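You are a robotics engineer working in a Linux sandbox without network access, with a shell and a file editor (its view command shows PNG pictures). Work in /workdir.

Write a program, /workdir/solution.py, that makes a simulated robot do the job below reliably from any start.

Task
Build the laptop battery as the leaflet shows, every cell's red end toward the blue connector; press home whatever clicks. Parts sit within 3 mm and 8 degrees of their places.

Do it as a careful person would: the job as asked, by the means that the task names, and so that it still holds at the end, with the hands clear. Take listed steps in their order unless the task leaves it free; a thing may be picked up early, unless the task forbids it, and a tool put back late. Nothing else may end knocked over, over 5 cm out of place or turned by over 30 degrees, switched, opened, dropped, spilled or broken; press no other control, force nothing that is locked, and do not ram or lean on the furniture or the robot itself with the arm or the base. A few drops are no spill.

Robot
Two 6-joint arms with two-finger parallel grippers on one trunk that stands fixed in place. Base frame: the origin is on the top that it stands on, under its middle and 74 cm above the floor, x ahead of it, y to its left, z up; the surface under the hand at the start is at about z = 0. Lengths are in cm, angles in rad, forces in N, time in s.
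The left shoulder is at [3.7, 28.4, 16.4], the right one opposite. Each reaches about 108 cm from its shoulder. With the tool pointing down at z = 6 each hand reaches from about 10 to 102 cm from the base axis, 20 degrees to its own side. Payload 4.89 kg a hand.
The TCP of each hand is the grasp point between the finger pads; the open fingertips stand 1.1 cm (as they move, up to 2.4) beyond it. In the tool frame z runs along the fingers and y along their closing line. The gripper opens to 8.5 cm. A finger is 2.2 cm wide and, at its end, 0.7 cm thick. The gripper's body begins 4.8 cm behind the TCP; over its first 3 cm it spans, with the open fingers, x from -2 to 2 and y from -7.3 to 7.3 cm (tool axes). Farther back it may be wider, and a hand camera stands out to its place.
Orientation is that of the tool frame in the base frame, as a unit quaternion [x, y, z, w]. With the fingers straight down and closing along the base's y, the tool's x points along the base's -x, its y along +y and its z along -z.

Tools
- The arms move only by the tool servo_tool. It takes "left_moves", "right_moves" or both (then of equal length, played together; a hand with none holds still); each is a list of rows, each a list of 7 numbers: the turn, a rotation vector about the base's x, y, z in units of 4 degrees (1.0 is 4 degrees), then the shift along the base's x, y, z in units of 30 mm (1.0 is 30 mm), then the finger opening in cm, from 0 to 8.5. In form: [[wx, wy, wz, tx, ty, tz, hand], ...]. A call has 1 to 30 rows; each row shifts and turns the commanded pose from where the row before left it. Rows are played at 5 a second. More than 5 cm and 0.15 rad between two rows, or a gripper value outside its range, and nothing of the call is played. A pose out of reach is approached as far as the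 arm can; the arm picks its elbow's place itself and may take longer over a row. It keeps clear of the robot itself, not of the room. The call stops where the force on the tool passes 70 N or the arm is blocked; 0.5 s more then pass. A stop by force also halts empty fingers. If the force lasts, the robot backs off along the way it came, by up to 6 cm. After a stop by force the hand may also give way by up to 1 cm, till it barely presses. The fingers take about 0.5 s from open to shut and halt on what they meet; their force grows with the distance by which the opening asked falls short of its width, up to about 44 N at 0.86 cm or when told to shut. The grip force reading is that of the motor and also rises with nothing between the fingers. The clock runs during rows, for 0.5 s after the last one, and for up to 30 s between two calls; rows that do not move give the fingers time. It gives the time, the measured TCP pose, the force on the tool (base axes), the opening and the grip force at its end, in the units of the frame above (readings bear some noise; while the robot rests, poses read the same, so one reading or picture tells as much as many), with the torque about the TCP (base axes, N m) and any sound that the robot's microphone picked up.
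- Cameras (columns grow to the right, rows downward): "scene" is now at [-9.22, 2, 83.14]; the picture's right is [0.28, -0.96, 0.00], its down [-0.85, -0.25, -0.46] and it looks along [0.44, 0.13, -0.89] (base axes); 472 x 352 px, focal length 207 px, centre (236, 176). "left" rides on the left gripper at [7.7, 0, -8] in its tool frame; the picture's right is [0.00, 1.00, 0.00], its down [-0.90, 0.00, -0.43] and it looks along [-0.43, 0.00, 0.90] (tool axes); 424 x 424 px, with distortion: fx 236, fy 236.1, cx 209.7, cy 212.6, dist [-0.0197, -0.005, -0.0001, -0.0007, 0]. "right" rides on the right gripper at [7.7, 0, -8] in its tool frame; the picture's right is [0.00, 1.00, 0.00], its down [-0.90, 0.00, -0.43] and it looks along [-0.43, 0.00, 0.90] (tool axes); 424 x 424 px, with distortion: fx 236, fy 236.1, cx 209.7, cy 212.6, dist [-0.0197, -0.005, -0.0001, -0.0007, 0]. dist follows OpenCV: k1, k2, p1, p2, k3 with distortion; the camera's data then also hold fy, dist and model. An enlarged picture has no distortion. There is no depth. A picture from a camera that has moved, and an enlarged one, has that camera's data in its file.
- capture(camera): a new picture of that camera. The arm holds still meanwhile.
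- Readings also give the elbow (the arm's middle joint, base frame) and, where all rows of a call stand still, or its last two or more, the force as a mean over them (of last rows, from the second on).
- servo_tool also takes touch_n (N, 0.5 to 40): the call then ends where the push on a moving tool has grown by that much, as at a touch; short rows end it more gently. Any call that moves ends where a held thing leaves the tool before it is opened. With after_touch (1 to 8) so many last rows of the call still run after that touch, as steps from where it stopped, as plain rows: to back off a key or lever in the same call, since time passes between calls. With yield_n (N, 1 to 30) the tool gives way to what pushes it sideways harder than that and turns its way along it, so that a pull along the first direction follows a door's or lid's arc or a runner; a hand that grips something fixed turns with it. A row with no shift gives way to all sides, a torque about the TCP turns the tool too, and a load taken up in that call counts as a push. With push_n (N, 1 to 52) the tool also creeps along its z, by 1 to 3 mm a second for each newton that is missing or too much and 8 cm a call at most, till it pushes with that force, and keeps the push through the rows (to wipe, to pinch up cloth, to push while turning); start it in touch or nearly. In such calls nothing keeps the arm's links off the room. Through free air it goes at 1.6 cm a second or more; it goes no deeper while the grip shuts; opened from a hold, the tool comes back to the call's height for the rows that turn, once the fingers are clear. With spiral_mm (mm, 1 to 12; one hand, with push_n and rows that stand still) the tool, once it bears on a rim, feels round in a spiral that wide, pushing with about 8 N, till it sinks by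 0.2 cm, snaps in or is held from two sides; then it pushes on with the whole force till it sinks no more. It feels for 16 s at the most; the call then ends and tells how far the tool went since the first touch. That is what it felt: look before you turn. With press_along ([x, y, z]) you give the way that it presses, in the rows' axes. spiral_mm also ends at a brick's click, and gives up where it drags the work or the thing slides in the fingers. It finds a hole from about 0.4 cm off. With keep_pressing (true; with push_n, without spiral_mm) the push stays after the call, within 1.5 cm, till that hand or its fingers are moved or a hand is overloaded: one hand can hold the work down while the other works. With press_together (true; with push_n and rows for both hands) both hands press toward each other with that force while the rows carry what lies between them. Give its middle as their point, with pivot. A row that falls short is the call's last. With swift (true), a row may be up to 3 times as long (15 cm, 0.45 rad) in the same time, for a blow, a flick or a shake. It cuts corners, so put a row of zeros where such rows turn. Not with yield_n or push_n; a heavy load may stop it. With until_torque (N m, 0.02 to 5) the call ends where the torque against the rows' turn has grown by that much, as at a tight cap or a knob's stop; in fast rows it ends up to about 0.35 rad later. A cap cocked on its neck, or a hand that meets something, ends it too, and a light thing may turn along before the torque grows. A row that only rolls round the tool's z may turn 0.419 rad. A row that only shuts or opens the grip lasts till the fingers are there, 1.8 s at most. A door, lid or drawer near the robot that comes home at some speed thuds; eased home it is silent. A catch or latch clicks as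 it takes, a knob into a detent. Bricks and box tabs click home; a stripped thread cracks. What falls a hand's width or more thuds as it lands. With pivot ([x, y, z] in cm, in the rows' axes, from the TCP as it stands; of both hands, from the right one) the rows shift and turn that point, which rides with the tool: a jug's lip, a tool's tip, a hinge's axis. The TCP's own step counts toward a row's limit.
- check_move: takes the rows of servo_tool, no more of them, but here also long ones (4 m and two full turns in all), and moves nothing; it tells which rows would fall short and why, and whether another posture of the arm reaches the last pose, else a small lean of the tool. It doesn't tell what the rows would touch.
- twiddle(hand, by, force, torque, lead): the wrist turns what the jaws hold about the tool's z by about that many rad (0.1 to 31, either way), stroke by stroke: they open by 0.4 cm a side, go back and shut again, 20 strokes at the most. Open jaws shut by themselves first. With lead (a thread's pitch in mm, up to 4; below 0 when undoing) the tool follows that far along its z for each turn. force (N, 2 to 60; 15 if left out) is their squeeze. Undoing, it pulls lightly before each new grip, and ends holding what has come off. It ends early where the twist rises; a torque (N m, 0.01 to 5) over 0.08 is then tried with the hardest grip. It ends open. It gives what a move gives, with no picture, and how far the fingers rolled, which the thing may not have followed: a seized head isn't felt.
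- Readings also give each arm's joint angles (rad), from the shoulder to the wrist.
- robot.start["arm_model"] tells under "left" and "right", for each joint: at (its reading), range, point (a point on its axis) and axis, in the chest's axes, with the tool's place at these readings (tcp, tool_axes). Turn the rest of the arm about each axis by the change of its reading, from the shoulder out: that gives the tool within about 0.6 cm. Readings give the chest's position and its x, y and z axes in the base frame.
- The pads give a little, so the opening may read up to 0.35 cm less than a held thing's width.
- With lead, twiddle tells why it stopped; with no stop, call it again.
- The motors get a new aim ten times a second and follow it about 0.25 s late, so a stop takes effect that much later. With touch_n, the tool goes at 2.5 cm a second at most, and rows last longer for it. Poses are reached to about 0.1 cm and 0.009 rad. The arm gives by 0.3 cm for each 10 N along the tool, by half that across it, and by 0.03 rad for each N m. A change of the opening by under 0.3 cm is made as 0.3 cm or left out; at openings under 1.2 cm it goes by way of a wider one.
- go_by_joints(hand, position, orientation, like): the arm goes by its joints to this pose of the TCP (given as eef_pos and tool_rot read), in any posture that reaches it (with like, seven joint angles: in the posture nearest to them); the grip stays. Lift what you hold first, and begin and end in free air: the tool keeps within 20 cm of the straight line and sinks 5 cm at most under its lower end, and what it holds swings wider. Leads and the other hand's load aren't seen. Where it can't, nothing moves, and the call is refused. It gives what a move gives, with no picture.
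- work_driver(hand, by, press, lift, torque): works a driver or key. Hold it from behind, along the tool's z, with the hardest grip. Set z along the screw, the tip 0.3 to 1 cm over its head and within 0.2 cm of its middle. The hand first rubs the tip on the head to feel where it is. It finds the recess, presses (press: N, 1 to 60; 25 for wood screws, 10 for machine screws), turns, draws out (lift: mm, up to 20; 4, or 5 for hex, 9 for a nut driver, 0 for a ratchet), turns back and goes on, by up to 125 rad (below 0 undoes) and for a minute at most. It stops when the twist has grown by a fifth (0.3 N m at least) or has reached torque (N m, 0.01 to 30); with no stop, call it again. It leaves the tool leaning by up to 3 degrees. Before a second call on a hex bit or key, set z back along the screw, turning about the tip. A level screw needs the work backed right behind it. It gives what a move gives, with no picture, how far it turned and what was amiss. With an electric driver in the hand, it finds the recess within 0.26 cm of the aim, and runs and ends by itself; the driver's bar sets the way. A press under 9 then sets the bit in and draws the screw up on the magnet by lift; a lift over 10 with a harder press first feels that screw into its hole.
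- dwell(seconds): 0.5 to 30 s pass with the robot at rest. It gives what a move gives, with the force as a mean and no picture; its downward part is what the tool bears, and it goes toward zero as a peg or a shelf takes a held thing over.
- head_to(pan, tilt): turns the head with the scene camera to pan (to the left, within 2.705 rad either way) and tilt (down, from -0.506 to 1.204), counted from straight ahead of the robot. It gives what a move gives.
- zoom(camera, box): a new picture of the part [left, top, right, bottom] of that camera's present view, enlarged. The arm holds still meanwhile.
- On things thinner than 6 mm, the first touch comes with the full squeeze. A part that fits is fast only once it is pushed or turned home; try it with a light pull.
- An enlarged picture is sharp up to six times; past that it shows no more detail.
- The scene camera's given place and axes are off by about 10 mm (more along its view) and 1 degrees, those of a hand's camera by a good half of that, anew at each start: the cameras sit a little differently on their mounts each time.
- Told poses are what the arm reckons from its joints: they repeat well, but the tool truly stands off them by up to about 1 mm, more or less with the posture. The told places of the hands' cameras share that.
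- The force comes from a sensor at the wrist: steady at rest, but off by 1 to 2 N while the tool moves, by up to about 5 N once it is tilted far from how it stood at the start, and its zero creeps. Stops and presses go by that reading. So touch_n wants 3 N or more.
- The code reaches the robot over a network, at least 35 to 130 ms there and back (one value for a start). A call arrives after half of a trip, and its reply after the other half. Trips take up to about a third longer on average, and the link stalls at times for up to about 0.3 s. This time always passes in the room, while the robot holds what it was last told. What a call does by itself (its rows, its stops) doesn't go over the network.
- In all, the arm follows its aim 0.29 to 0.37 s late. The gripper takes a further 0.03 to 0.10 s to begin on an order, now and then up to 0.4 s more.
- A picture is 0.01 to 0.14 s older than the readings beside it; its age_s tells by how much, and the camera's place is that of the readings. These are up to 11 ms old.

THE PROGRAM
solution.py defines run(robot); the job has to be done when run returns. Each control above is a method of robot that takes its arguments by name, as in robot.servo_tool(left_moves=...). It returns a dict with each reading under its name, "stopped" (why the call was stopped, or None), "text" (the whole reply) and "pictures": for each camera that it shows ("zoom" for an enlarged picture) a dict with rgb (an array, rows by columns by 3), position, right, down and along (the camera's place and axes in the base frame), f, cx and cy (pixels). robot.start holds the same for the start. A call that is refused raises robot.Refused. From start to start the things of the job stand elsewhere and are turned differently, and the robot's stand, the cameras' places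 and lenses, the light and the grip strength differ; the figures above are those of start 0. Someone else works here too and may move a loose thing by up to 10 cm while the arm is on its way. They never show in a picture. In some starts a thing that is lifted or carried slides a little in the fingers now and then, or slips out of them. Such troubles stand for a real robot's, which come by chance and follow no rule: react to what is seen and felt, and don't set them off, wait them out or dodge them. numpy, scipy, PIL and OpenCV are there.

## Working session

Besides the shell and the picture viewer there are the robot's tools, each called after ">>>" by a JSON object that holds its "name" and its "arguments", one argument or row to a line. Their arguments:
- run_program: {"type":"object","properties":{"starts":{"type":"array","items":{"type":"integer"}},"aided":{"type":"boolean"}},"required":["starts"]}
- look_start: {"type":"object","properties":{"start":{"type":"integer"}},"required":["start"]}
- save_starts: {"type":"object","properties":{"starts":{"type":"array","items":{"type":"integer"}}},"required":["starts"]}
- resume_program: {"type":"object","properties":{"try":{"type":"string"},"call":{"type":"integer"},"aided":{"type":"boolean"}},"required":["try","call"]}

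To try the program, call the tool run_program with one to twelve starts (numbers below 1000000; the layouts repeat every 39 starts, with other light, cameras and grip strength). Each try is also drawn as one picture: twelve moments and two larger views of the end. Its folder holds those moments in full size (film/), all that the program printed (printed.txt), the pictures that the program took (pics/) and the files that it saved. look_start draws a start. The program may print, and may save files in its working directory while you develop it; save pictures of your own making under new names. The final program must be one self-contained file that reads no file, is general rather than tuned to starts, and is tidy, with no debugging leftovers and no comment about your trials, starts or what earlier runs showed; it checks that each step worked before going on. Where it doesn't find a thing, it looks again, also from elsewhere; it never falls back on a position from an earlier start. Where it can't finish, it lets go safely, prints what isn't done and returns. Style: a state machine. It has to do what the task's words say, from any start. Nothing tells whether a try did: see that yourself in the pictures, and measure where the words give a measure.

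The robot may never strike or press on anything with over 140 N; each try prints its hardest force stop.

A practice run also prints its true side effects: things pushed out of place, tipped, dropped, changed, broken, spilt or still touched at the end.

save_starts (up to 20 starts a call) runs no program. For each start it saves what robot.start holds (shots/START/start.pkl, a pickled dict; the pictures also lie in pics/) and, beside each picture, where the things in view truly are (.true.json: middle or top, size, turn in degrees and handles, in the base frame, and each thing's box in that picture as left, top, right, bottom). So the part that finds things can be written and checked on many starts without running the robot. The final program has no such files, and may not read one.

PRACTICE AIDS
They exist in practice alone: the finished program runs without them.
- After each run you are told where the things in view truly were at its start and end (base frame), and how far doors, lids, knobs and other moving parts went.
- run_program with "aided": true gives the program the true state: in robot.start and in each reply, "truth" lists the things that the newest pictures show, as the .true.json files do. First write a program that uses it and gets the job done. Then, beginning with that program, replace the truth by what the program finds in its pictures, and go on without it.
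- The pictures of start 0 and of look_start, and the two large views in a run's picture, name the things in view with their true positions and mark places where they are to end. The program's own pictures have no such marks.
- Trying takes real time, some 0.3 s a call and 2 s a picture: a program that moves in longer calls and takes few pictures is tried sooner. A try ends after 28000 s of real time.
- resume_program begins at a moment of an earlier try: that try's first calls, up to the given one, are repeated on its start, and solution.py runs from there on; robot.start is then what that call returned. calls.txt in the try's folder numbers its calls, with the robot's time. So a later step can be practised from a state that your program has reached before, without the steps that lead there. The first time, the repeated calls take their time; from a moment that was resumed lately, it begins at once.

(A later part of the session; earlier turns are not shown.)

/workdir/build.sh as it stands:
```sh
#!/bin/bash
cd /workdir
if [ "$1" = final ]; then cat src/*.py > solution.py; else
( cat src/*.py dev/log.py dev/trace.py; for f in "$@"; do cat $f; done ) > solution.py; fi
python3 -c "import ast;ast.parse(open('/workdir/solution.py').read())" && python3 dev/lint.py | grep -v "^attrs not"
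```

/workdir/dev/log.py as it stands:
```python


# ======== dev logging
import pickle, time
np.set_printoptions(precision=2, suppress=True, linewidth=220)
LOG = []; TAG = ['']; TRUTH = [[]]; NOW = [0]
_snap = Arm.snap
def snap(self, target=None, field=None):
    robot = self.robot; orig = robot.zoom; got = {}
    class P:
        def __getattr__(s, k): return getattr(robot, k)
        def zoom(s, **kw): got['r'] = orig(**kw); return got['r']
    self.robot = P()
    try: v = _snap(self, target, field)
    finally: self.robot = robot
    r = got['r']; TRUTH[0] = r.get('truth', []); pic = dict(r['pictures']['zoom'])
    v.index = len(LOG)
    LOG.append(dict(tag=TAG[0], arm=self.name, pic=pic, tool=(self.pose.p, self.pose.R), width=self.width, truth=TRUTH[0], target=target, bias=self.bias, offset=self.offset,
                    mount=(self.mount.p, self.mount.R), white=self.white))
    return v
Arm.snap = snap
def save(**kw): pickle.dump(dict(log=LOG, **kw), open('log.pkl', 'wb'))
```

```bash
cd /workdir && sed -n 330,860p src/g_task.py
```

```text
    def is_free(self, tool, stops):
        """Carries the held part to over a spot, and looks whether something has come to lie there meanwhile."""
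        arm = self.arm
        arm.move(*stops, step=2.5)
        view = arm.snap(tool(arm.grip.held.p), 14)
        view.hide([self.part.kind.solid(arm.part_pose)], 0.4)
        self.bench.take_in(view)
        return arm.clearance(tool, arm.grip.opening, self.things(arm), arm.load) > 0.4

    def note_fall(self, pose):
        """Expects the part, which has left the fingers at pose, to lie below that."""
        bench, part = self.bench, self.part
        rest = bench.top + 0.6 if bench.over_shell(pose.p) else bench.ground(pose.p)
        part.pose = pose.raised(min(0, rest + min(part.kind.size) / 2 - pose.p[2]))
        part.proven = part.pressed = part.inverted = False
        bench.sighted = bench.sighted and not bench.over_shell(pose.p, 5)

    # fitting

    def feel_in(self, seat):
        """Lowers the part at and round its seat, going on from wherever it got lower, till it sinks in; False if never."""
        arm, bench, kind = self.arm, self.bench, self.place.kind
        battery, opening = bench.battery(), arm.grip.width + kind.release
        drop = next(d for d in np.arange(0, 1.3, 0.05) if d > 1.1 or arm.clearance(arm.grip.tool_at(seat.raised(d)), opening, battery) > -0.03)
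        drop = drop if drop > 0.18 and not kind.snaps else -0.1 - 0.04 * kind.gentle

        def gap_at(spot):
            along, across, around = spot * kind.steps
            goal = arm.grip.tool_at(seat.shifted(bench.shell.R @ vec(along, across, 0)) @ spin(UP, around))
            over = goal.raised(kind.entry + 0.1)
            arm.move(arm.aim.raised(np.clip(over.p[2] - arm.aim.p[2], 0, 0.5)), over, step=0.7)
            arm.settle()
            if arm.feel(goal.raised(drop), kind.gentle):
                arm.play([arm.aim.raised(0.03)])
            return arm.pose.p[2] - goal.p[2]

        nudges = sorted(product(range(-3, 4), range(-3, 4), (0, 1, -1)), key=lambda n: np.linalg.norm(n * vec(1.1, 1, 1.9)))
        gaps, centre = {}, (0, 0, 0)
        while len(gaps) < 23:
            spot = next(spot for spot in (tuple(np.add(centre, nudge)) for nudge in nudges) if spot not in gaps)
            gaps[spot] = gap_at(spot)
            if self.snapped or gaps[spot] < max(kind.caught, drop + 0.15):
                return True
            if gaps[spot] < gaps[centre] - 0.12:
                centre = spot
        lowest = min(gaps, key=gaps.get)
        sunk = kind.snaps and gaps[lowest] < min(np.median(list(gaps.values())) - 0.15, kind.caught + 0.3)
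        return sunk and gap_at(lowest) < gaps[lowest] + 0.08

    @property
    def snapped(self):
        """Whether a catch has been heard to take for the place that is being filled."""
        return self.place.kind.snaps and self.left.snaps + self.right.snaps > self.place.snaps_before

    def tips_on(self, x):
        """The hand that stands with its shut fingertips on the part's top, x along from its middle."""
        arm, pose, kind = self.arm, self.part.pose, self.part.kind
        top, across = pose((x, 0, kind.size[2] / 2)), pose.R @ np.cross(kind.closing, UP)
        return min((shut_tips(top, sign * across) for sign in (1, -1)), key=lambda tips: abs(arm.roll(tips) - arm.roll(arm.aim) / 2))

    @staticmethod
    def height_under(arm, tips):
        """How much higher than expected the shut fingertips meet what is under them."""
        arm.feel(tips.raised(-0.7), 5, fast_for=arm.aim.p[2] - tips.p[2] - 0.8)
        return arm.pose.p[2] - tips.p[2]


class Assembly(Crew):
    """The state machine.  Each state is a method that returns the name of the next state."""

    TRIES, SETBACKS = 16, 80
    CALIBRATION_VIEWS = ((90, 36, 24, 18, 0), (90, -8, 19, 12, 0), (0, 4, 22, 12, -8), (0, 2, 32, 12, 0), (0, 4, 22, 12, 8),
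                         (-90, -8, 19, 12, 0), (-90, 36, 24, 18, 0))

    def __init__(self, robot):
        super().__init__(robot)
        self.troubles = (Trouble, robot.Refused, ArithmeticError, ValueError, RuntimeError, cv2.error)
        self.setbacks = 0
        self.grip = None        # the grip that is planned
        self.lost = None        # where a part was last expected in vain
        self.heights = []       # how much too high the part that was put in last stands, at each point felt

    def run(self):
        state = "survey"
        while state != "end":
            try:
                state = getattr(self, state)()
            except self.troubles as trouble:
                print("%s: %s" % (state, trouble))
                self.setbacks += 1
                state = "end" if self.setbacks > self.SETBACKS + 4 else "leave" if self.setbacks > self.SETBACKS else "recover"
        missing = [str(place) for place in (self.bench.places if self.bench else leaflet_steps()) if not place.filled]
        print("Not done: " + "; ".join(missing) if missing else "The battery is built.")

    # getting to know the bench

    def survey(self):
        """Finds the lower shell by the red plus signs on its floor."""
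        for middle in (10, -5, 25):
            for arm in self.arms:
                arm.move(arm.aim.raised(max(0, 38 - arm.aim.p[2])), self.post(arm, middle))
            for arm, view in [(arm, arm.snap()) for arm in self.arms]:
                dark = view.blobs(view.value < 0.4 * np.percentile(view.value, 85), 1.8)
                for spot in sorted((m for m, area, _ in dark if 50 < area < 400 and 12 < m[0] < 58), key=lambda m: m[0]):
                    shell = find_crosses(arm.snap(spot, 31), 1.0 + FLOOR)[0]
                    if shell is not None:
                        self.bench = Bench(shell)
                        return "calibrate"
        print("The lower shell is nowhere to be seen.")
        return "leave"

    def calibrate(self):
        """Finds how each camera sits on its hand, from the plus signs seen from several ways, and makes the arms agree."""
        bench = self.bench
        near = bearing(-bench.shell.R[:, 1])
        for arm in self.arms:
            if arm.calibrated:
                continue
            self.make_way(arm, bench.shell.p)
            target, sightings, solids = bench.shell(CROSSES.mean(axis=0) - X), [], self.solids(arm)
            for swing, zenith, distance, off, aside in self.CALIBRATION_VIEWS:
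                goal = viewpoint(target + aside * bench.shell.R[:, 0], distance, zenith, near + swing, off)
                stops = arm.clearance(goal, OPEN, solids) > 0.8 and arm.route(goal, solids)
                if stops:
                    arm.move(*stops, opening=OPEN)
                    view = arm.snap(target, 22)
                    sightings.append((view, find_crosses(view, bench.top + FLOOR, bench.shell)[1]))
            if sum(len(crosses) >= 4 for _, crosses in sightings) < 4:
                raise Trouble("too few views of the plus signs")
            shell, error = solve_mount(arm, sightings, bench.shell)
            if error > 0.06:
                arm.mount = Pose((0, 0, 0))
                raise Trouble("the views of the plus signs disagree")
            if self.other(arm).calibrated:
                arm.offset = bench.shell.p - shell.p
                arm.snap()
            else:
                bench.board = bench.shell = shell
            arm.calibrated = True
        return "take_stock"

    def take_stock(self):
        """Finds the leaflet, which the arms must not touch, and the loose parts."""
        bench, arm = self.bench, self.right
        self.make_way(arm, bench.shell.p)
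        for height, stations in ((27, (-8, 7)), (32, (0, 14)), (32, (-14, 0))):
            views = []
            for u in stations:
                self.go(arm, Pose(bench.board((u, 1, height)), turn(UP, bearing(bench.board.R[:, 1])) @ turn(Y, -8) @ DOWN))
                views.append(arm.snap())
                bench.take_in(arm.snap(bench.board((23, -3, 1)), 19))
            leaflet = find_leaflet(*views, leaflet_pose(bench.board((2, 17, -1)), bearing(bench.board.R[:, 0])))
            if leaflet is not None:
                bench.leaflet, bench.leaflet_width = leaflet, LEAFLET_SIZE[0] + 1
                break
        self.to_post(arm)
        for arm, u in product((self.right, self.left), (10, 37)):
            bench.take_in(arm.snap(bench.board((-arm.side * u, 3, 0)), 44))
        return "sound"

    def sound(self):
        """Touches the board beside the shell with each hand, to learn how high its fingertips really stand."""
        bench = self.bench
        for arm in self.arms:
            self.make_way(arm, bench.shell.p)
            for u, v in ((9, -LANE), (-9, -LANE), (0, -LANE), (0, LANE)):
                tips = shut_tips(bench.board((u, v, 0)), bench.board.R[:, 0])
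                tips = min((tips, tips @ spin(UP, 180)), key=lambda pose: abs(arm.roll(pose)))
                if arm.clearance(tips, 0, self.things(arm)) > 0.5:
                    self.go(arm, tips.raised(3), 0)
                    height = self.height_under(arm, tips)
                    arm.move(tips.raised(3), step=1.0)
                    if abs(height) < 0.45:
                        arm.trim(-height * UP)
                        break
        return "choose"

    def search(self):
        """Looks round where a part was lost, then all over the bench from several places, till none of its kind is missing."""
        bench, kind = self.bench, self.place.kind
        for view in self.searching_views():
            bench.take_in(view)
            if bench.wanted(kind) <= 0:
                return "choose"
        self.place.searched = True
        if bench.rejected or bench.known(kind):
            bench.rejected = []
            return "choose"
        print("A %s is nowhere to be found." % kind.name)
        return "leave"

    def searching_views(self):
        bench, (lost, self.lost) = self.bench, (self.lost, None)
        if lost is not None:
            arm = self.left if lost[1] - bench.board.p[1] > 13 else self.right
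            self.make_way(arm, lost)
            for zenith, azimuth in ((8, 180), (30, 240), (30, 120)):
                if self.look(arm, lost, 30, zenith, azimuth):
                    yield arm.snap(lost, 28)
        for (x, height), u in product(((31, 30), (22, 24), (42, 36)), (0, 18, -18, 36, -36)):
            arm, below = self.left if u < 0 else self.right, vec(x, bench.board.p[1] - u, 0)
            self.make_way(arm, below)
            stops = arm.route(Pose(below + height * UP, turn(Y, 8) @ DOWN), self.solids(arm))
            if stops:
                arm.move(*stops, opening=OPEN)
                for ahead, aside in product((-10, 12), (-10, 10)):
                    yield arm.snap(below + (ahead, aside, 0), 28)

    # getting hold of a part

    def choose(self):
        """Takes the leaflet's next open place and a part for it."""
        bench = self.bench
        place = self.place = next((place for place in bench.places if not place.filled), None)
        if place is None:
            return "leave"
        if place.upright:
            return "inspect"
        if place.tries == 0:
            place.snaps_before = self.left.snaps + self.right.snaps
        place.tries += 1
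        if place.tries > self.TRIES:
            print("The %s could not be put in." % place)
            return "leave"
        parts = bench.known(place.kind)
        if bench.wanted(place.kind) > 0 and not (place.searched and parts):
            return "search"
        self.part = min(parts, key=lambda part: (part.failures, not bench.over_shell(part.pose.p, 3), part.pose.cm_from(bench.shell)))
        return "examine"

    def examine(self):
        """Measures the part from close by, and chooses the hand and the grip."""
        bench, part, kind = self.bench, self.part, self.part.kind
        on_left = part.pose.p[1] - bench.board.p[1] > (-14 if kind is CELL else 14)
        for self.arm in self.arms if on_left else self.arms[::-1]:
            if np.linalg.norm((part.pose.p - self.arm.base)[:2]) > 92:
                continue
            if not (kind is COVER and bench.over_shell(part.pose.p, 4)):
                self.sight_shell(self.arm)
            self.make_way(self.arm, part.pose.p)
            views = self.look_closely()
            if not views:
                continue
            pose, support = kind.recognise(part, views, bench)
            if support < (0.36 if bench.over_shell(pose.p) else 0.45):
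                print("The %s is not where it was expected." % kind.name)
                bench.strike_off(part)
                self.lost = part.pose.p
                self.place.tries -= bench.wanted(kind) <= 0
                return "choose"
            bench.update(part, self.right_way_up(pose, views))
            bench.note_neighbours(part, views)
            place, seat = bench.place_of(part)
            if part.inverted:
                part.pose = (seat or part.pose) @ spin(X, 180)
            elif place and not part.pressed and kind is self.place.kind:
                place.snaps_before = self.place.snaps_before
                self.place, part.pose = place, seat
                return "press"
            fitting = kind is self.place.kind and bench.sighted
            self.grip = self.plan_grip(kind.grips(part.pose, self.place) if fitting else kind.moving_grips(part.pose), part, part.failures)
            if self.grip:
                return "clear_way" if part.failures % 6 == 4 else "pick"
        return "clear_way"

    def clear_way(self):
        """No grip has room, or none works: takes another part first, or moves a neighbour away, or pushes this one into the open."""
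        part = self.part
        part.failures += 1
        if part.failures == 1 or part.kind is not self.place.kind:
            return "choose"
        neighbours = [other for other in self.bench.neighbours(part) if other.kind not in (PLATE, CIRCUIT)]
        if neighbours and part.failures % 2 == 0:
            self.part = min(neighbours, key=lambda other: (other.failures, other.pose.cm_from(part.pose)))
            return "examine"
        return "nudge" if part.proven else "choose"

    def nudge(self):
        """Pushes the part along with the shut fingertips, to where there is room to take it."""
        bench, part = self.bench, self.part
        self.arm = arm = self.left if part.pose.p[1] - bench.board.p[1] > 14 else self.right
        self.make_way(arm, part.pose.p)
        for tips, way in islice(self.pushes(), 6):
            stops = arm.route(tips.raised(3), self.solids(arm), 0, then=[tips, tips.shifted(way)])
            if stops:
                arm.move(*stops, opening=0)
                bench.sighted = bench.sighted and not bench.over_shell(part.pose.p, 5)
                if arm.feel(tips.raised(-0.2), 4, fast_for=2.0) and arm.pose.p[2] > tips.p[2] + 0.2:
                    raise Trouble("the fingers met something beside the %s" % part.kind.name)
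                arm.feel(arm.aim.shifted(way), 10, step=0.3)
                part.pose = part.pose.shifted(unit(way) * max(0, (arm.pose.p - tips.p) @ unit(way) - 0.5))
                part.proven = part.pressed = False
                arm.move(arm.aim.shifted(-0.4 * unit(way)), arm.aim.shifted(-0.4 * unit(way)).raised(HOVER), step=1.0)
                break
        return "choose"

    def pick(self):
        """Takes the part, from where it lies or from the other hand."""
        arm, part, grip = self.arm, self.part, self.grip
        giver = self.other(arm)
        arm.move(*grip.stops, opening=grip.opening)
        self.aim_again(grip)
        part.failures += 1
        self.take(grip)
        part.failures -= 1
        part.pressed, arm.grip = False, grip
        if giver.grip:
            opening, giver.grip = giver.grip.opening, None
            giver.set_fingers(opening)
            giver.move(giver.aim.shifted(-2 * giver.aim.R[:, 2]), step=0.5)
            giver.move(giver.aim.shifted(-6 * giver.aim.R[:, 2]), step=1.5)
            self.to_post(giver)
        else:
            self.bench.sighted = self.bench.sighted and not self.bench.over_shell(part.pose.p, 1)
            if arm.feel(arm.aim.raised(1.2), 18, step=0.3):
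                self.let_go(arm, grip.opening)
                raise Trouble("the %s is caught" % part.kind.name)
            arm.move(arm.aim.raised(1.8), step=1.0)
        return {"fit": "insert", "pass": "hand_over"}.get(grip.purpose, "set_aside")

    def hand_over(self):
        """Holds a slab that lay flat out to the other hand, which is to take it by its top."""
        giver, taker, bench, part, kind = self.arm, self.other(self.arm), self.bench, self.part, self.part.kind
        toward = giver.side * bench.board.R[:, 0]
        approach = turn(np.cross(toward, UP), 52) @ -UP
        solids, options = self.solids(giver) + self.bases, []
        for (u, v), sign in product(Bench.CLEARINGS, (1, -1)):
            tool = Pose((0, 0, 0), axes(sign * bench.board.R[:, 1], approach))
            tool = tool.shifted(bench.board((u, v, 4.6)) - tool(giver.grip.held.p))
            takes = [grip.tool for grip in kind.fitting_grips(tool @ giver.grip.held, self.place) if grip.from_above]
            if giver.clearance(tool, giver.width, solids, giver.load) > 1 and any(taker.clearance(t, 6, solids) > 1.5 for t in takes):
                options.append((tool.cm_from(giver.aim) / 15 + abs(giver.roll(tool)) / 90 + abs(u - 14) / 10, tool))
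        options.sort(key=lambda option: option[0])
        stops = next(filter(None, (self.low_route(giver, tool) for _, tool in options[2 * part.failures:] or options)), None)
        part.failures += 1
        if stops is None:
            raise Trouble("no room to hand the %s over" % kind.name)
        giver.move(*stops, step=2.5)
        part.pose = giver.part_pose
        self.to_post(taker)
        self.arm, views = taker, []
        for swing in (-25, 25) if kind is PLATE else ():
            if self.look(taker, part.pose.p, 19, 60, bearing(toward) + swing, 30, views):
                views.append(taker.snap(part.pose.p, kind.field))
        pose, support = fit(kind, part.pose, views, vec(0.3, 0.2, 0.3, 6, 5, 2), giver.pose.R, 0.5)
        part.pose = pose if support > 0.3 else part.pose
        self.grip = self.plan_grip(kind.fitting_grips(part.pose, self.place), part)
        if self.grip is None:
            raise Trouble("the other hand cannot take the %s" % kind.name)
        part.failures -= 1
        return "pick"

    def set_aside(self):
        """Puts the part down on a clear stretch of the board, rolled over if the grip is for that."""
        arm, part, grip = self.arm, self.part, self.arm.grip
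        wanted = part.kind is self.place.kind
        spots = self.clear_spots(grip)
        spots = spots[min(3 * part.failures, len(spots) // 2):][:30]
        part.failures += 1
        for tool in chain(filter(self.workable, spots) if wanted and grip.purpose == "move" else (), spots):
            stops = self.low_route(arm, tool.raised(3), then=[tool])
            if stops and self.is_free(tool, stops):
                self.put_down(arm, 3.4)
                part.failures, part.inverted = 0, part.inverted and grip.purpose != "roll"
                return "examine" if wanted and grip.purpose == "roll" else "choose"
        self.put_down(arm, arm.part_pose.p[2] - self.bench.ground(arm.part_pose.p))
        raise Trouble("no room to put the %s aside" % part.kind.name)

    # putting it in

    def insert(self):
        """Carries the part to its place and lowers it in by feel."""
        arm, bench, part, kind = self.arm, self.bench, self.part, self.part.kind
        for _ in range(2):
            self.sight_shell(arm)
            seat = (self.seat_for(arm.grip) or [None])[0]
            stops = seat and self.low_route(arm, arm.grip.tool_at(seat).raised(kind.entry + 1.2), kind.size[0] < 10)
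            if not stops:
                raise Trouble("no way to the place of the %s" % kind.name)
            arm.move(*stops, step=2.5)
            self.check_hold()
            bench.sighted = False
            if self.feel_in(seat):
                part.pose = seat
                self.let_go(arm, arm.grip.width + kind.release)
                return "press"
            arm.move(arm.aim.raised(2), step=1.0)
            if kind is COVER:
                break
        part.failures += 1
        raise Trouble("the %s does not go in" % kind.name)

    def press(self):
        """Feels with shut fingers how high the part stands, and presses it home where it is made to snap or sits tight."""
        arm, part, kind = self.arm, self.part, self.part.kind
        self.heights = []
        for x in kind.press_points:
            tips = self.tips_on(x)
            self.go(arm, tips.raised(2.5), 0)
            self.bench.sighted = False
            height = self.height_under(arm, tips)
            force = 52 if kind.snaps and not self.snapped else 20 if height > 0.12 else 0
            if force and -0.4 < height < kind.caught + 0.25:
                arm.push(force, tips.p[2] - 0.4)
                arm.move(tips.raised(height + 0.7), step=0.5)
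                height = self.height_under(arm, tips)
            self.heights.append(height)
            arm.move(tips.raised(2.5), step=1.0)
        part.pressed = True
        return "check"

    def check(self):
        """Judges whether the part is home: by its snap, by how high it stands, and by sight where it has play."""
        arm, bench, place, part, kind = self.arm, self.bench, self.place, self.part, self.part.kind
        home = all(abs(height) < 0.28 for height in self.heights)
        if kind.snaps:
            home = self.snapped
            part.inverted = kind is CLAMP and not home and abs(self.heights[0]) < 0.12
        elif home and kind.play is not None:
            twin = bench.shell.inverse() @ part.pose
            self.sight_shell(arm)
            seat = bench.shell @ twin
            if not self.look(arm, seat.p, 19, 3, bearing(-bench.board.R[:, 1]), 60):
                raise Trouble("no view of the %s" % kind.name)
            view = arm.snap(seat.p, kind.field)
            part.pose, support = fit(kind, seat, [view], vec(0.3, 0.2, 0.01, 0.5, 0.5, 3), seat.R, 0.5)
            off = np.abs(seat.local(part.pose.p)[:2])
            home = np.all(off < kind.play) and part.pose.degrees_from(seat) < 6 and support > (0.4 if kind is CIRCUIT else 0.6)
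            if home and kind is CIRCUIT and place.corrections < 3:
                part.pose = seat.shifted(kind.overhang(view, seat) * seat.R[:, 1])
                if part.pose.cm_from(seat) > 0.125:
                    return "prop_up"
        if home:
            place.filled = True
            bench.parts.remove(part)
        else:
            print("The %s is not home." % kind.name)
            part.proven = False
        return "choose"

    def prop_up(self):
        """Sets the shut fingertips on the top edge of the protection board, which leans in its channel, and draws it upright."""
        arm, bench, part = self.arm, self.bench, self.part
        self.place.corrections += 1
        back = -1.3 * bench.seats(self.place)[0].local(part.pose.p)[1] * bench.shell.R[:, 1]
        tips = self.tips_on(0)
        self.go(arm, tips.raised(2.5), 0)
        bench.sighted = False
        self.height_under(arm, tips)
        pressing = arm.aim.raised(-0.1)
        arm.play([pressing] + arm.sweep(pressing, pressing.shifted(back), step=0.08) + [pressing.shifted(back)] * 2)
        arm.move(arm.aim.raised(0.5), step=0.15)
        arm.move(arm.aim.raised(2), step=1.0)
        part.pose = min(bench.seats(self.place), key=part.pose.degrees_from)
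        return "check"

    def inspect(self):
        """Looks along a contact plate in the shell to see whether it has come to lean, or has left its slot."""
        self.arm = arm = self.right
        bench, plate = self.bench, self.place.upright[0]
        self.sight_shell(arm)
        self.make_way(arm, bench.shell.p)
        seat = bench.seats(plate)[0]
        if plate.corrections < 5 and self.look(arm, seat((0, -1.3, 0.5)), 17, 45, bearing(-bench.shell.R[:, 1]), 0):
            pose, support = STANDING_PLATE.measure(seat, [arm.snap(seat((0, -1.0, 0.6)), 5.5)])
            if support < 0.5:
                plate.filled, plate.corrections = False, plate.corrections + 3
                bench.parts.append(Part(PLATE, seat))
                return "choose"
            if angle_between(pose.R[:, 2], UP) > 4.5:
                self.grip = self.plan_grip(PLATE.fitting_grips(pose, plate), plate)
                if self.grip:
                    plate.corrections += 1
                    return "straighten"
        self.place.upright.pop(0)
        return "choose"

    def straighten(self):
        """Takes the leaning plate by its ends and sets it upright in its slot."""
        arm, bench, grip = self.arm, self.bench, self.grip
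        seat = bench.seats(self.place.upright[0])[0]
        arm.move(*grip.stops, opening=grip.opening)
        bench.sighted = False
        self.take(grip)
        held = arm.pose @ grip.held
        goal = grip.tool_at(Pose(held.p + seat.R[:, 0] * -seat.local(held.p)[0], seat.R)).raised(0.04)
        arm.play(arm.sweep(arm.aim, goal, step=0.1, swing=2) + [goal] * 2, touch_n=12)
        self.let_go(arm, grip.width + PLATE.release)
        return "choose"

    # trouble and the end

    def recover(self):
        """Backs the hands off and sees what they still hold, so that the job can be taken up again from what is seen."""
        held = any(arm.grip for arm in self.arms)
        for arm in sorted(self.arms, key=lambda arm: arm.grip is not None):
            if not arm.is_at(arm.aim, 0.2, 1):
                arm.play(arm.sweep(arm.aim, arm.pose, step=1.0))
            if arm.grip:
                arm.set_fingers(0)
                if not arm.has(arm.grip):
                    self.note_fall(arm.part_pose)
                    arm.grip = None
            if arm.station is None and arm.pose.p[2] < TRAVEL_HEIGHT + 3:
                if arm.grip is None:
                    arm.set_fingers(max(arm.opening, arm.width + 0.6))
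                outward = square_to(arm.aim.p - arm.base, UP) * max(0, 2.5 - arm.elbow_room(arm.aim))
                arm.feel(backed_off(arm.aim, 2.5).shifted(outward), 20, step=0.4)
        if self.bench is None:
            return "survey"
        self.bench.sighted = False
        holder = next((arm for arm in self.arms if arm.grip), None)
        if holder:
            self.to_post(self.other(holder))
            self.arm = holder
            return "set_aside"
        return "examine" if held else "choose" if self.place else "calibrate"

    def leave(self):
        """Puts down what is still held and takes both hands clear of the work."""
        if self.bench is not None:
            for arm in sorted(self.arms, key=lambda arm: (arm.grip is None, arm.station == "overhead")):
                if arm.grip:
                    self.put_down(arm, arm.part_pose.p[2] - self.bench.ground(arm.part_pose.p))
                self.to_post(arm)
        return "end"


def run(robot):
    Assembly(robot).run()
```

```bash
cd /workdir && ./build.sh && wc -l solution.py
```

```text
unused globals []
attrs never used []
lines 2506 longest 145
2701 solution.py
```

>>> {"name": "run_program", "arguments": {
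  "starts": [22,26,61,65]
}}

```text
start 22: the program ran to its end; ended at 1288 s after 1026 calls; force stops 0; side effects: none; picture: runs/035_start22/film.png
truly, at the start (base frame, cm): green battery cell middle [31.8, 21.9, 1.9], turned 39.0 degrees; green battery cell middle [36.8, 35.4, 1.9], turned 140.0 degrees; green battery cell middle [40.5, 25.0, 1.9], turned -62.0 degrees; cell clamp middle [31.5, -12.5, 2.0], turned -82.0 degrees; cell clamp middle [31.5, -17.7, 2.0], turned -100.0 degrees; cell clamp middle [31.5, -22.9, 2.0], turned -86.0 degrees; connector block middle [33.1, -9.3, 1.6], turned 103.0 degrees; thermal fuse middle [50.4, -20.0, 0.4], turned -82.0 degrees; upper battery shell middle [39.5, 5.5, 1.8], turned -90.0 degrees; battery leaflet middle [56.0, 4.6, 13.3], turned -89.0 degrees; lower battery shell middle [29.8, 5.5, 2.2], turned -90.0 degrees; grey job board middle [30.3, 5.5, 1.0], turned -90.0 degrees; orange cloth middle [28.8, -53.1, 1.7], its own corners [[26.4, -49.2, 0.1], [21.1, -56.9, 0.3], [31.8, -61.6, 0.1], [39.6, -44.0, 0.1]], 29% lying open
truly, at the end (base frame, cm): green battery cell middle [30.7, 13.3, 2.1], turned -90.0 degrees; green battery cell middle [28.6, 6.4, 2.1], turned -90.0 degrees; green battery cell middle [30.7, 6.4, 2.1], turned -90.0 degrees; connector block middle [30.5, -5.3, 2.5], turned 90.0 degrees; upper battery shell middle [29.9, 5.6, 2.8], turned -90.0 degrees
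real 1435 s | 0 seen, off: [] | 3 notes: pick: the cell seems to have moved | The cell clamp is not where it was expected. | The battery is built.

start 26: the program ran to its end; ended at 1182 s after 923 calls; force stops 0; side effects: none; picture: runs/035_start26/film.png
truly, at the start (base frame, cm): green battery cell middle [53.1, 36.6, 0.9], turned 115.0 degrees; green battery cell middle [34.4, 27.3, 2.1], turned -97.0 degrees; connector block middle [41.7, -11.6, 1.6], turned 112.0 degrees; thermal fuse middle [40.2, -23.8, 1.4], turned -74.0 degrees; upper battery shell middle [39.5, 5.5, 1.8], turned -90.0 degrees; battery leaflet middle [56.5, 3.5, 13.3], turned -87.0 degrees; lower battery shell middle [29.8, 5.5, 2.2], turned -90.0 degrees; grey job board middle [30.3, 5.5, 1.0], turned -90.0 degrees
truly, at the end (base frame, cm): green battery cell middle [28.5, -0.4, 2.1], turned -90.0 degrees; green battery cell middle [30.7, -0.5, 2.1], turned -90.0 degrees; connector block middle [30.5, -5.3, 2.5], turned -90.0 degrees; upper battery shell middle [29.9, 5.5, 2.8], turned -90.0 degrees
real 1355 s | 0 seen, off: [] | 2 notes: The cell clamp is not where it was expected. | The battery is built.

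start 61: the program ran to its end; ended at 1333 s after 1083 calls; force stops 0; side effects: none; picture: runs/035_start61/film.png
truly, at the start (base frame, cm): green battery cell middle [31.8, 21.9, 1.9], turned 39.0 degrees; green battery cell middle [36.8, 35.4, 1.9], turned 140.0 degrees; green battery cell middle [40.5, 25.0, 1.9], turned -61.0 degrees; thermal fuse middle [50.4, -19.9, 0.4], turned -82.0 degrees; upper battery shell middle [39.5, 5.5, 1.8], turned -90.0 degrees; battery leaflet middle [56.0, 4.6, 13.3], turned -89.0 degrees; lower battery shell middle [29.8, 5.5, 2.2], turned -90.0 degrees; grey job board middle [30.3, 5.5, 1.0], turned -90.0 degrees
truly, at the end (base frame, cm): green battery cell middle [30.7, 13.2, 2.1], turned -89.0 degrees; green battery cell middle [28.5, 6.5, 2.1], turned -90.0 degrees; green battery cell middle [30.7, 6.5, 2.1], turned -90.0 degrees; connector block middle [30.5, -5.3, 2.5], turned -90.0 degrees; upper battery shell middle [29.8, 5.5, 2.8], turned -90.0 degrees
real 1479 s | 0 seen, off: [] | 6 notes: pick: the cell seems to have moved | The thermal fuse is not where it was expected. | pick: the part slipped out of the fingers | The battery is built.

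start 65: the program ran to its end; ended at 1200 s after 986 calls; force stops 0; side effects: none; picture: runs/035_start65/film.png
truly, at the start (base frame, cm): green battery cell middle [53.1, 36.6, 0.9], turned 115.0 degrees; green battery cell middle [34.4, 27.3, 2.1], turned -97.0 degrees; cell clamp middle [31.5, -12.5, 2.0], turned -82.0 degrees; cell clamp middle [31.5, -17.7, 2.0], turned -100.0 degrees; cell clamp middle [31.5, -22.9, 2.0], turned -86.0 degrees; connector block middle [41.7, -11.6, 1.6], turned 112.0 degrees; thermal fuse middle [40.2, -23.8, 1.4], turned -74.0 degrees; upper battery shell middle [39.5, 5.5, 1.8], turned -90.0 degrees; battery leaflet middle [56.5, 3.5, 13.3], turned -87.0 degrees; lower battery shell middle [29.8, 5.5, 2.2], turned -90.0 degrees; grey job board middle [30.3, 5.5, 1.0], turned -90.0 degrees
truly, at the end (base frame, cm): green battery cell middle [28.5, -0.3, 2.1], turned -90.0 degrees; green battery cell middle [30.7, -0.4, 2.1], turned -90.0 degrees; connector block middle [30.5, -5.3, 2.5], turned -90.0 degrees; upper battery shell middle [29.9, 5.5, 2.8], turned -90.0 degrees
real 1394 s | 0 seen, off: [] | 3 notes: The thermal fuse is not where it was expected. | The cell clamp is not where it was expected. | The battery is built.
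```

View /workdir/runs/035_start22/film.png

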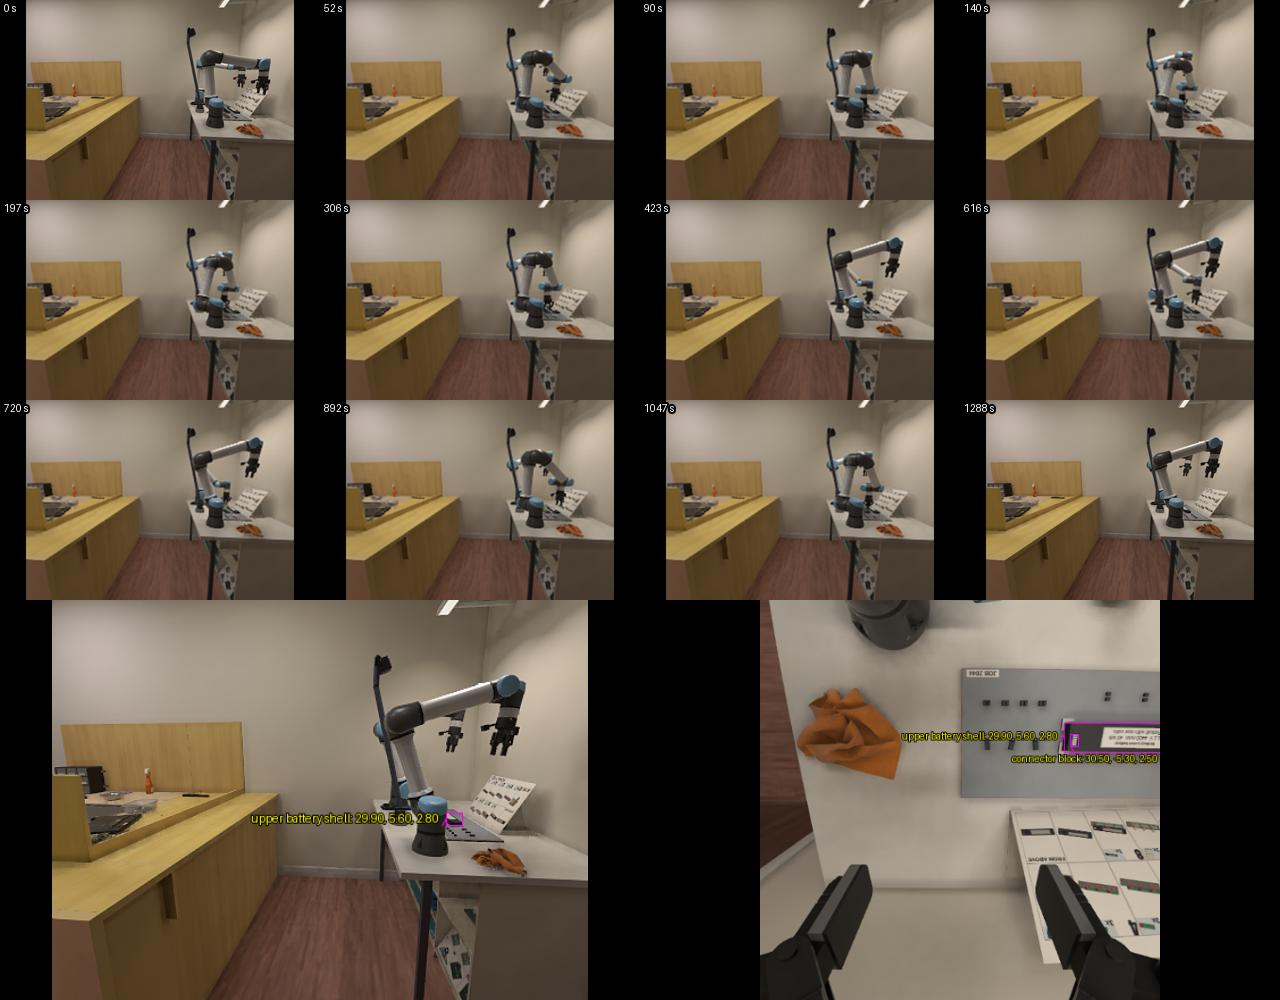

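```bash
cd /workdir && for s in 22 26 61 65; do echo "== $s"; cat runs/035_start$s/printed.txt | head -20; ls runs/035_start$s | head -20; done; grep -v "^\[\|^   " runs/035_start22/trace.txt | uniq -c | head -120
```

```text
== 22
real 1435 s | 0 seen, off: [] | 3 notes: pick: the cell seems to have moved | The cell clamp is not where it was expected. | The battery is built.
calls.txt
film
film.png
log.pkl
pics
printed.txt
solution.py
trace.txt
== 26
real 1355 s | 0 seen, off: [] | 2 notes: The cell clamp is not where it was expected. | The battery is built.
calls.txt
film
film.png
log.pkl
pics
printed.txt
solution.py
trace.txt
== 61
real 1479 s | 0 seen, off: [] | 6 notes: pick: the cell seems to have moved | The thermal fuse is not where it was expected. | pick: the part slipped out of the fingers | The battery is built.
calls.txt
film
film.png
log.pkl
pics
printed.txt
solution.py
trace.txt
== 65
real 1394 s | 0 seen, off: [] | 3 notes: The thermal fuse is not where it was expected. | The cell clamp is not where it was expected. | The battery is built.
calls.txt
film
film.png
log.pkl
pics
printed.txt
solution.py
trace.txt
      1 pick: the cell seems to have moved
      1 The cell clamp is not where it was expected.
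      1 The battery is built.
```

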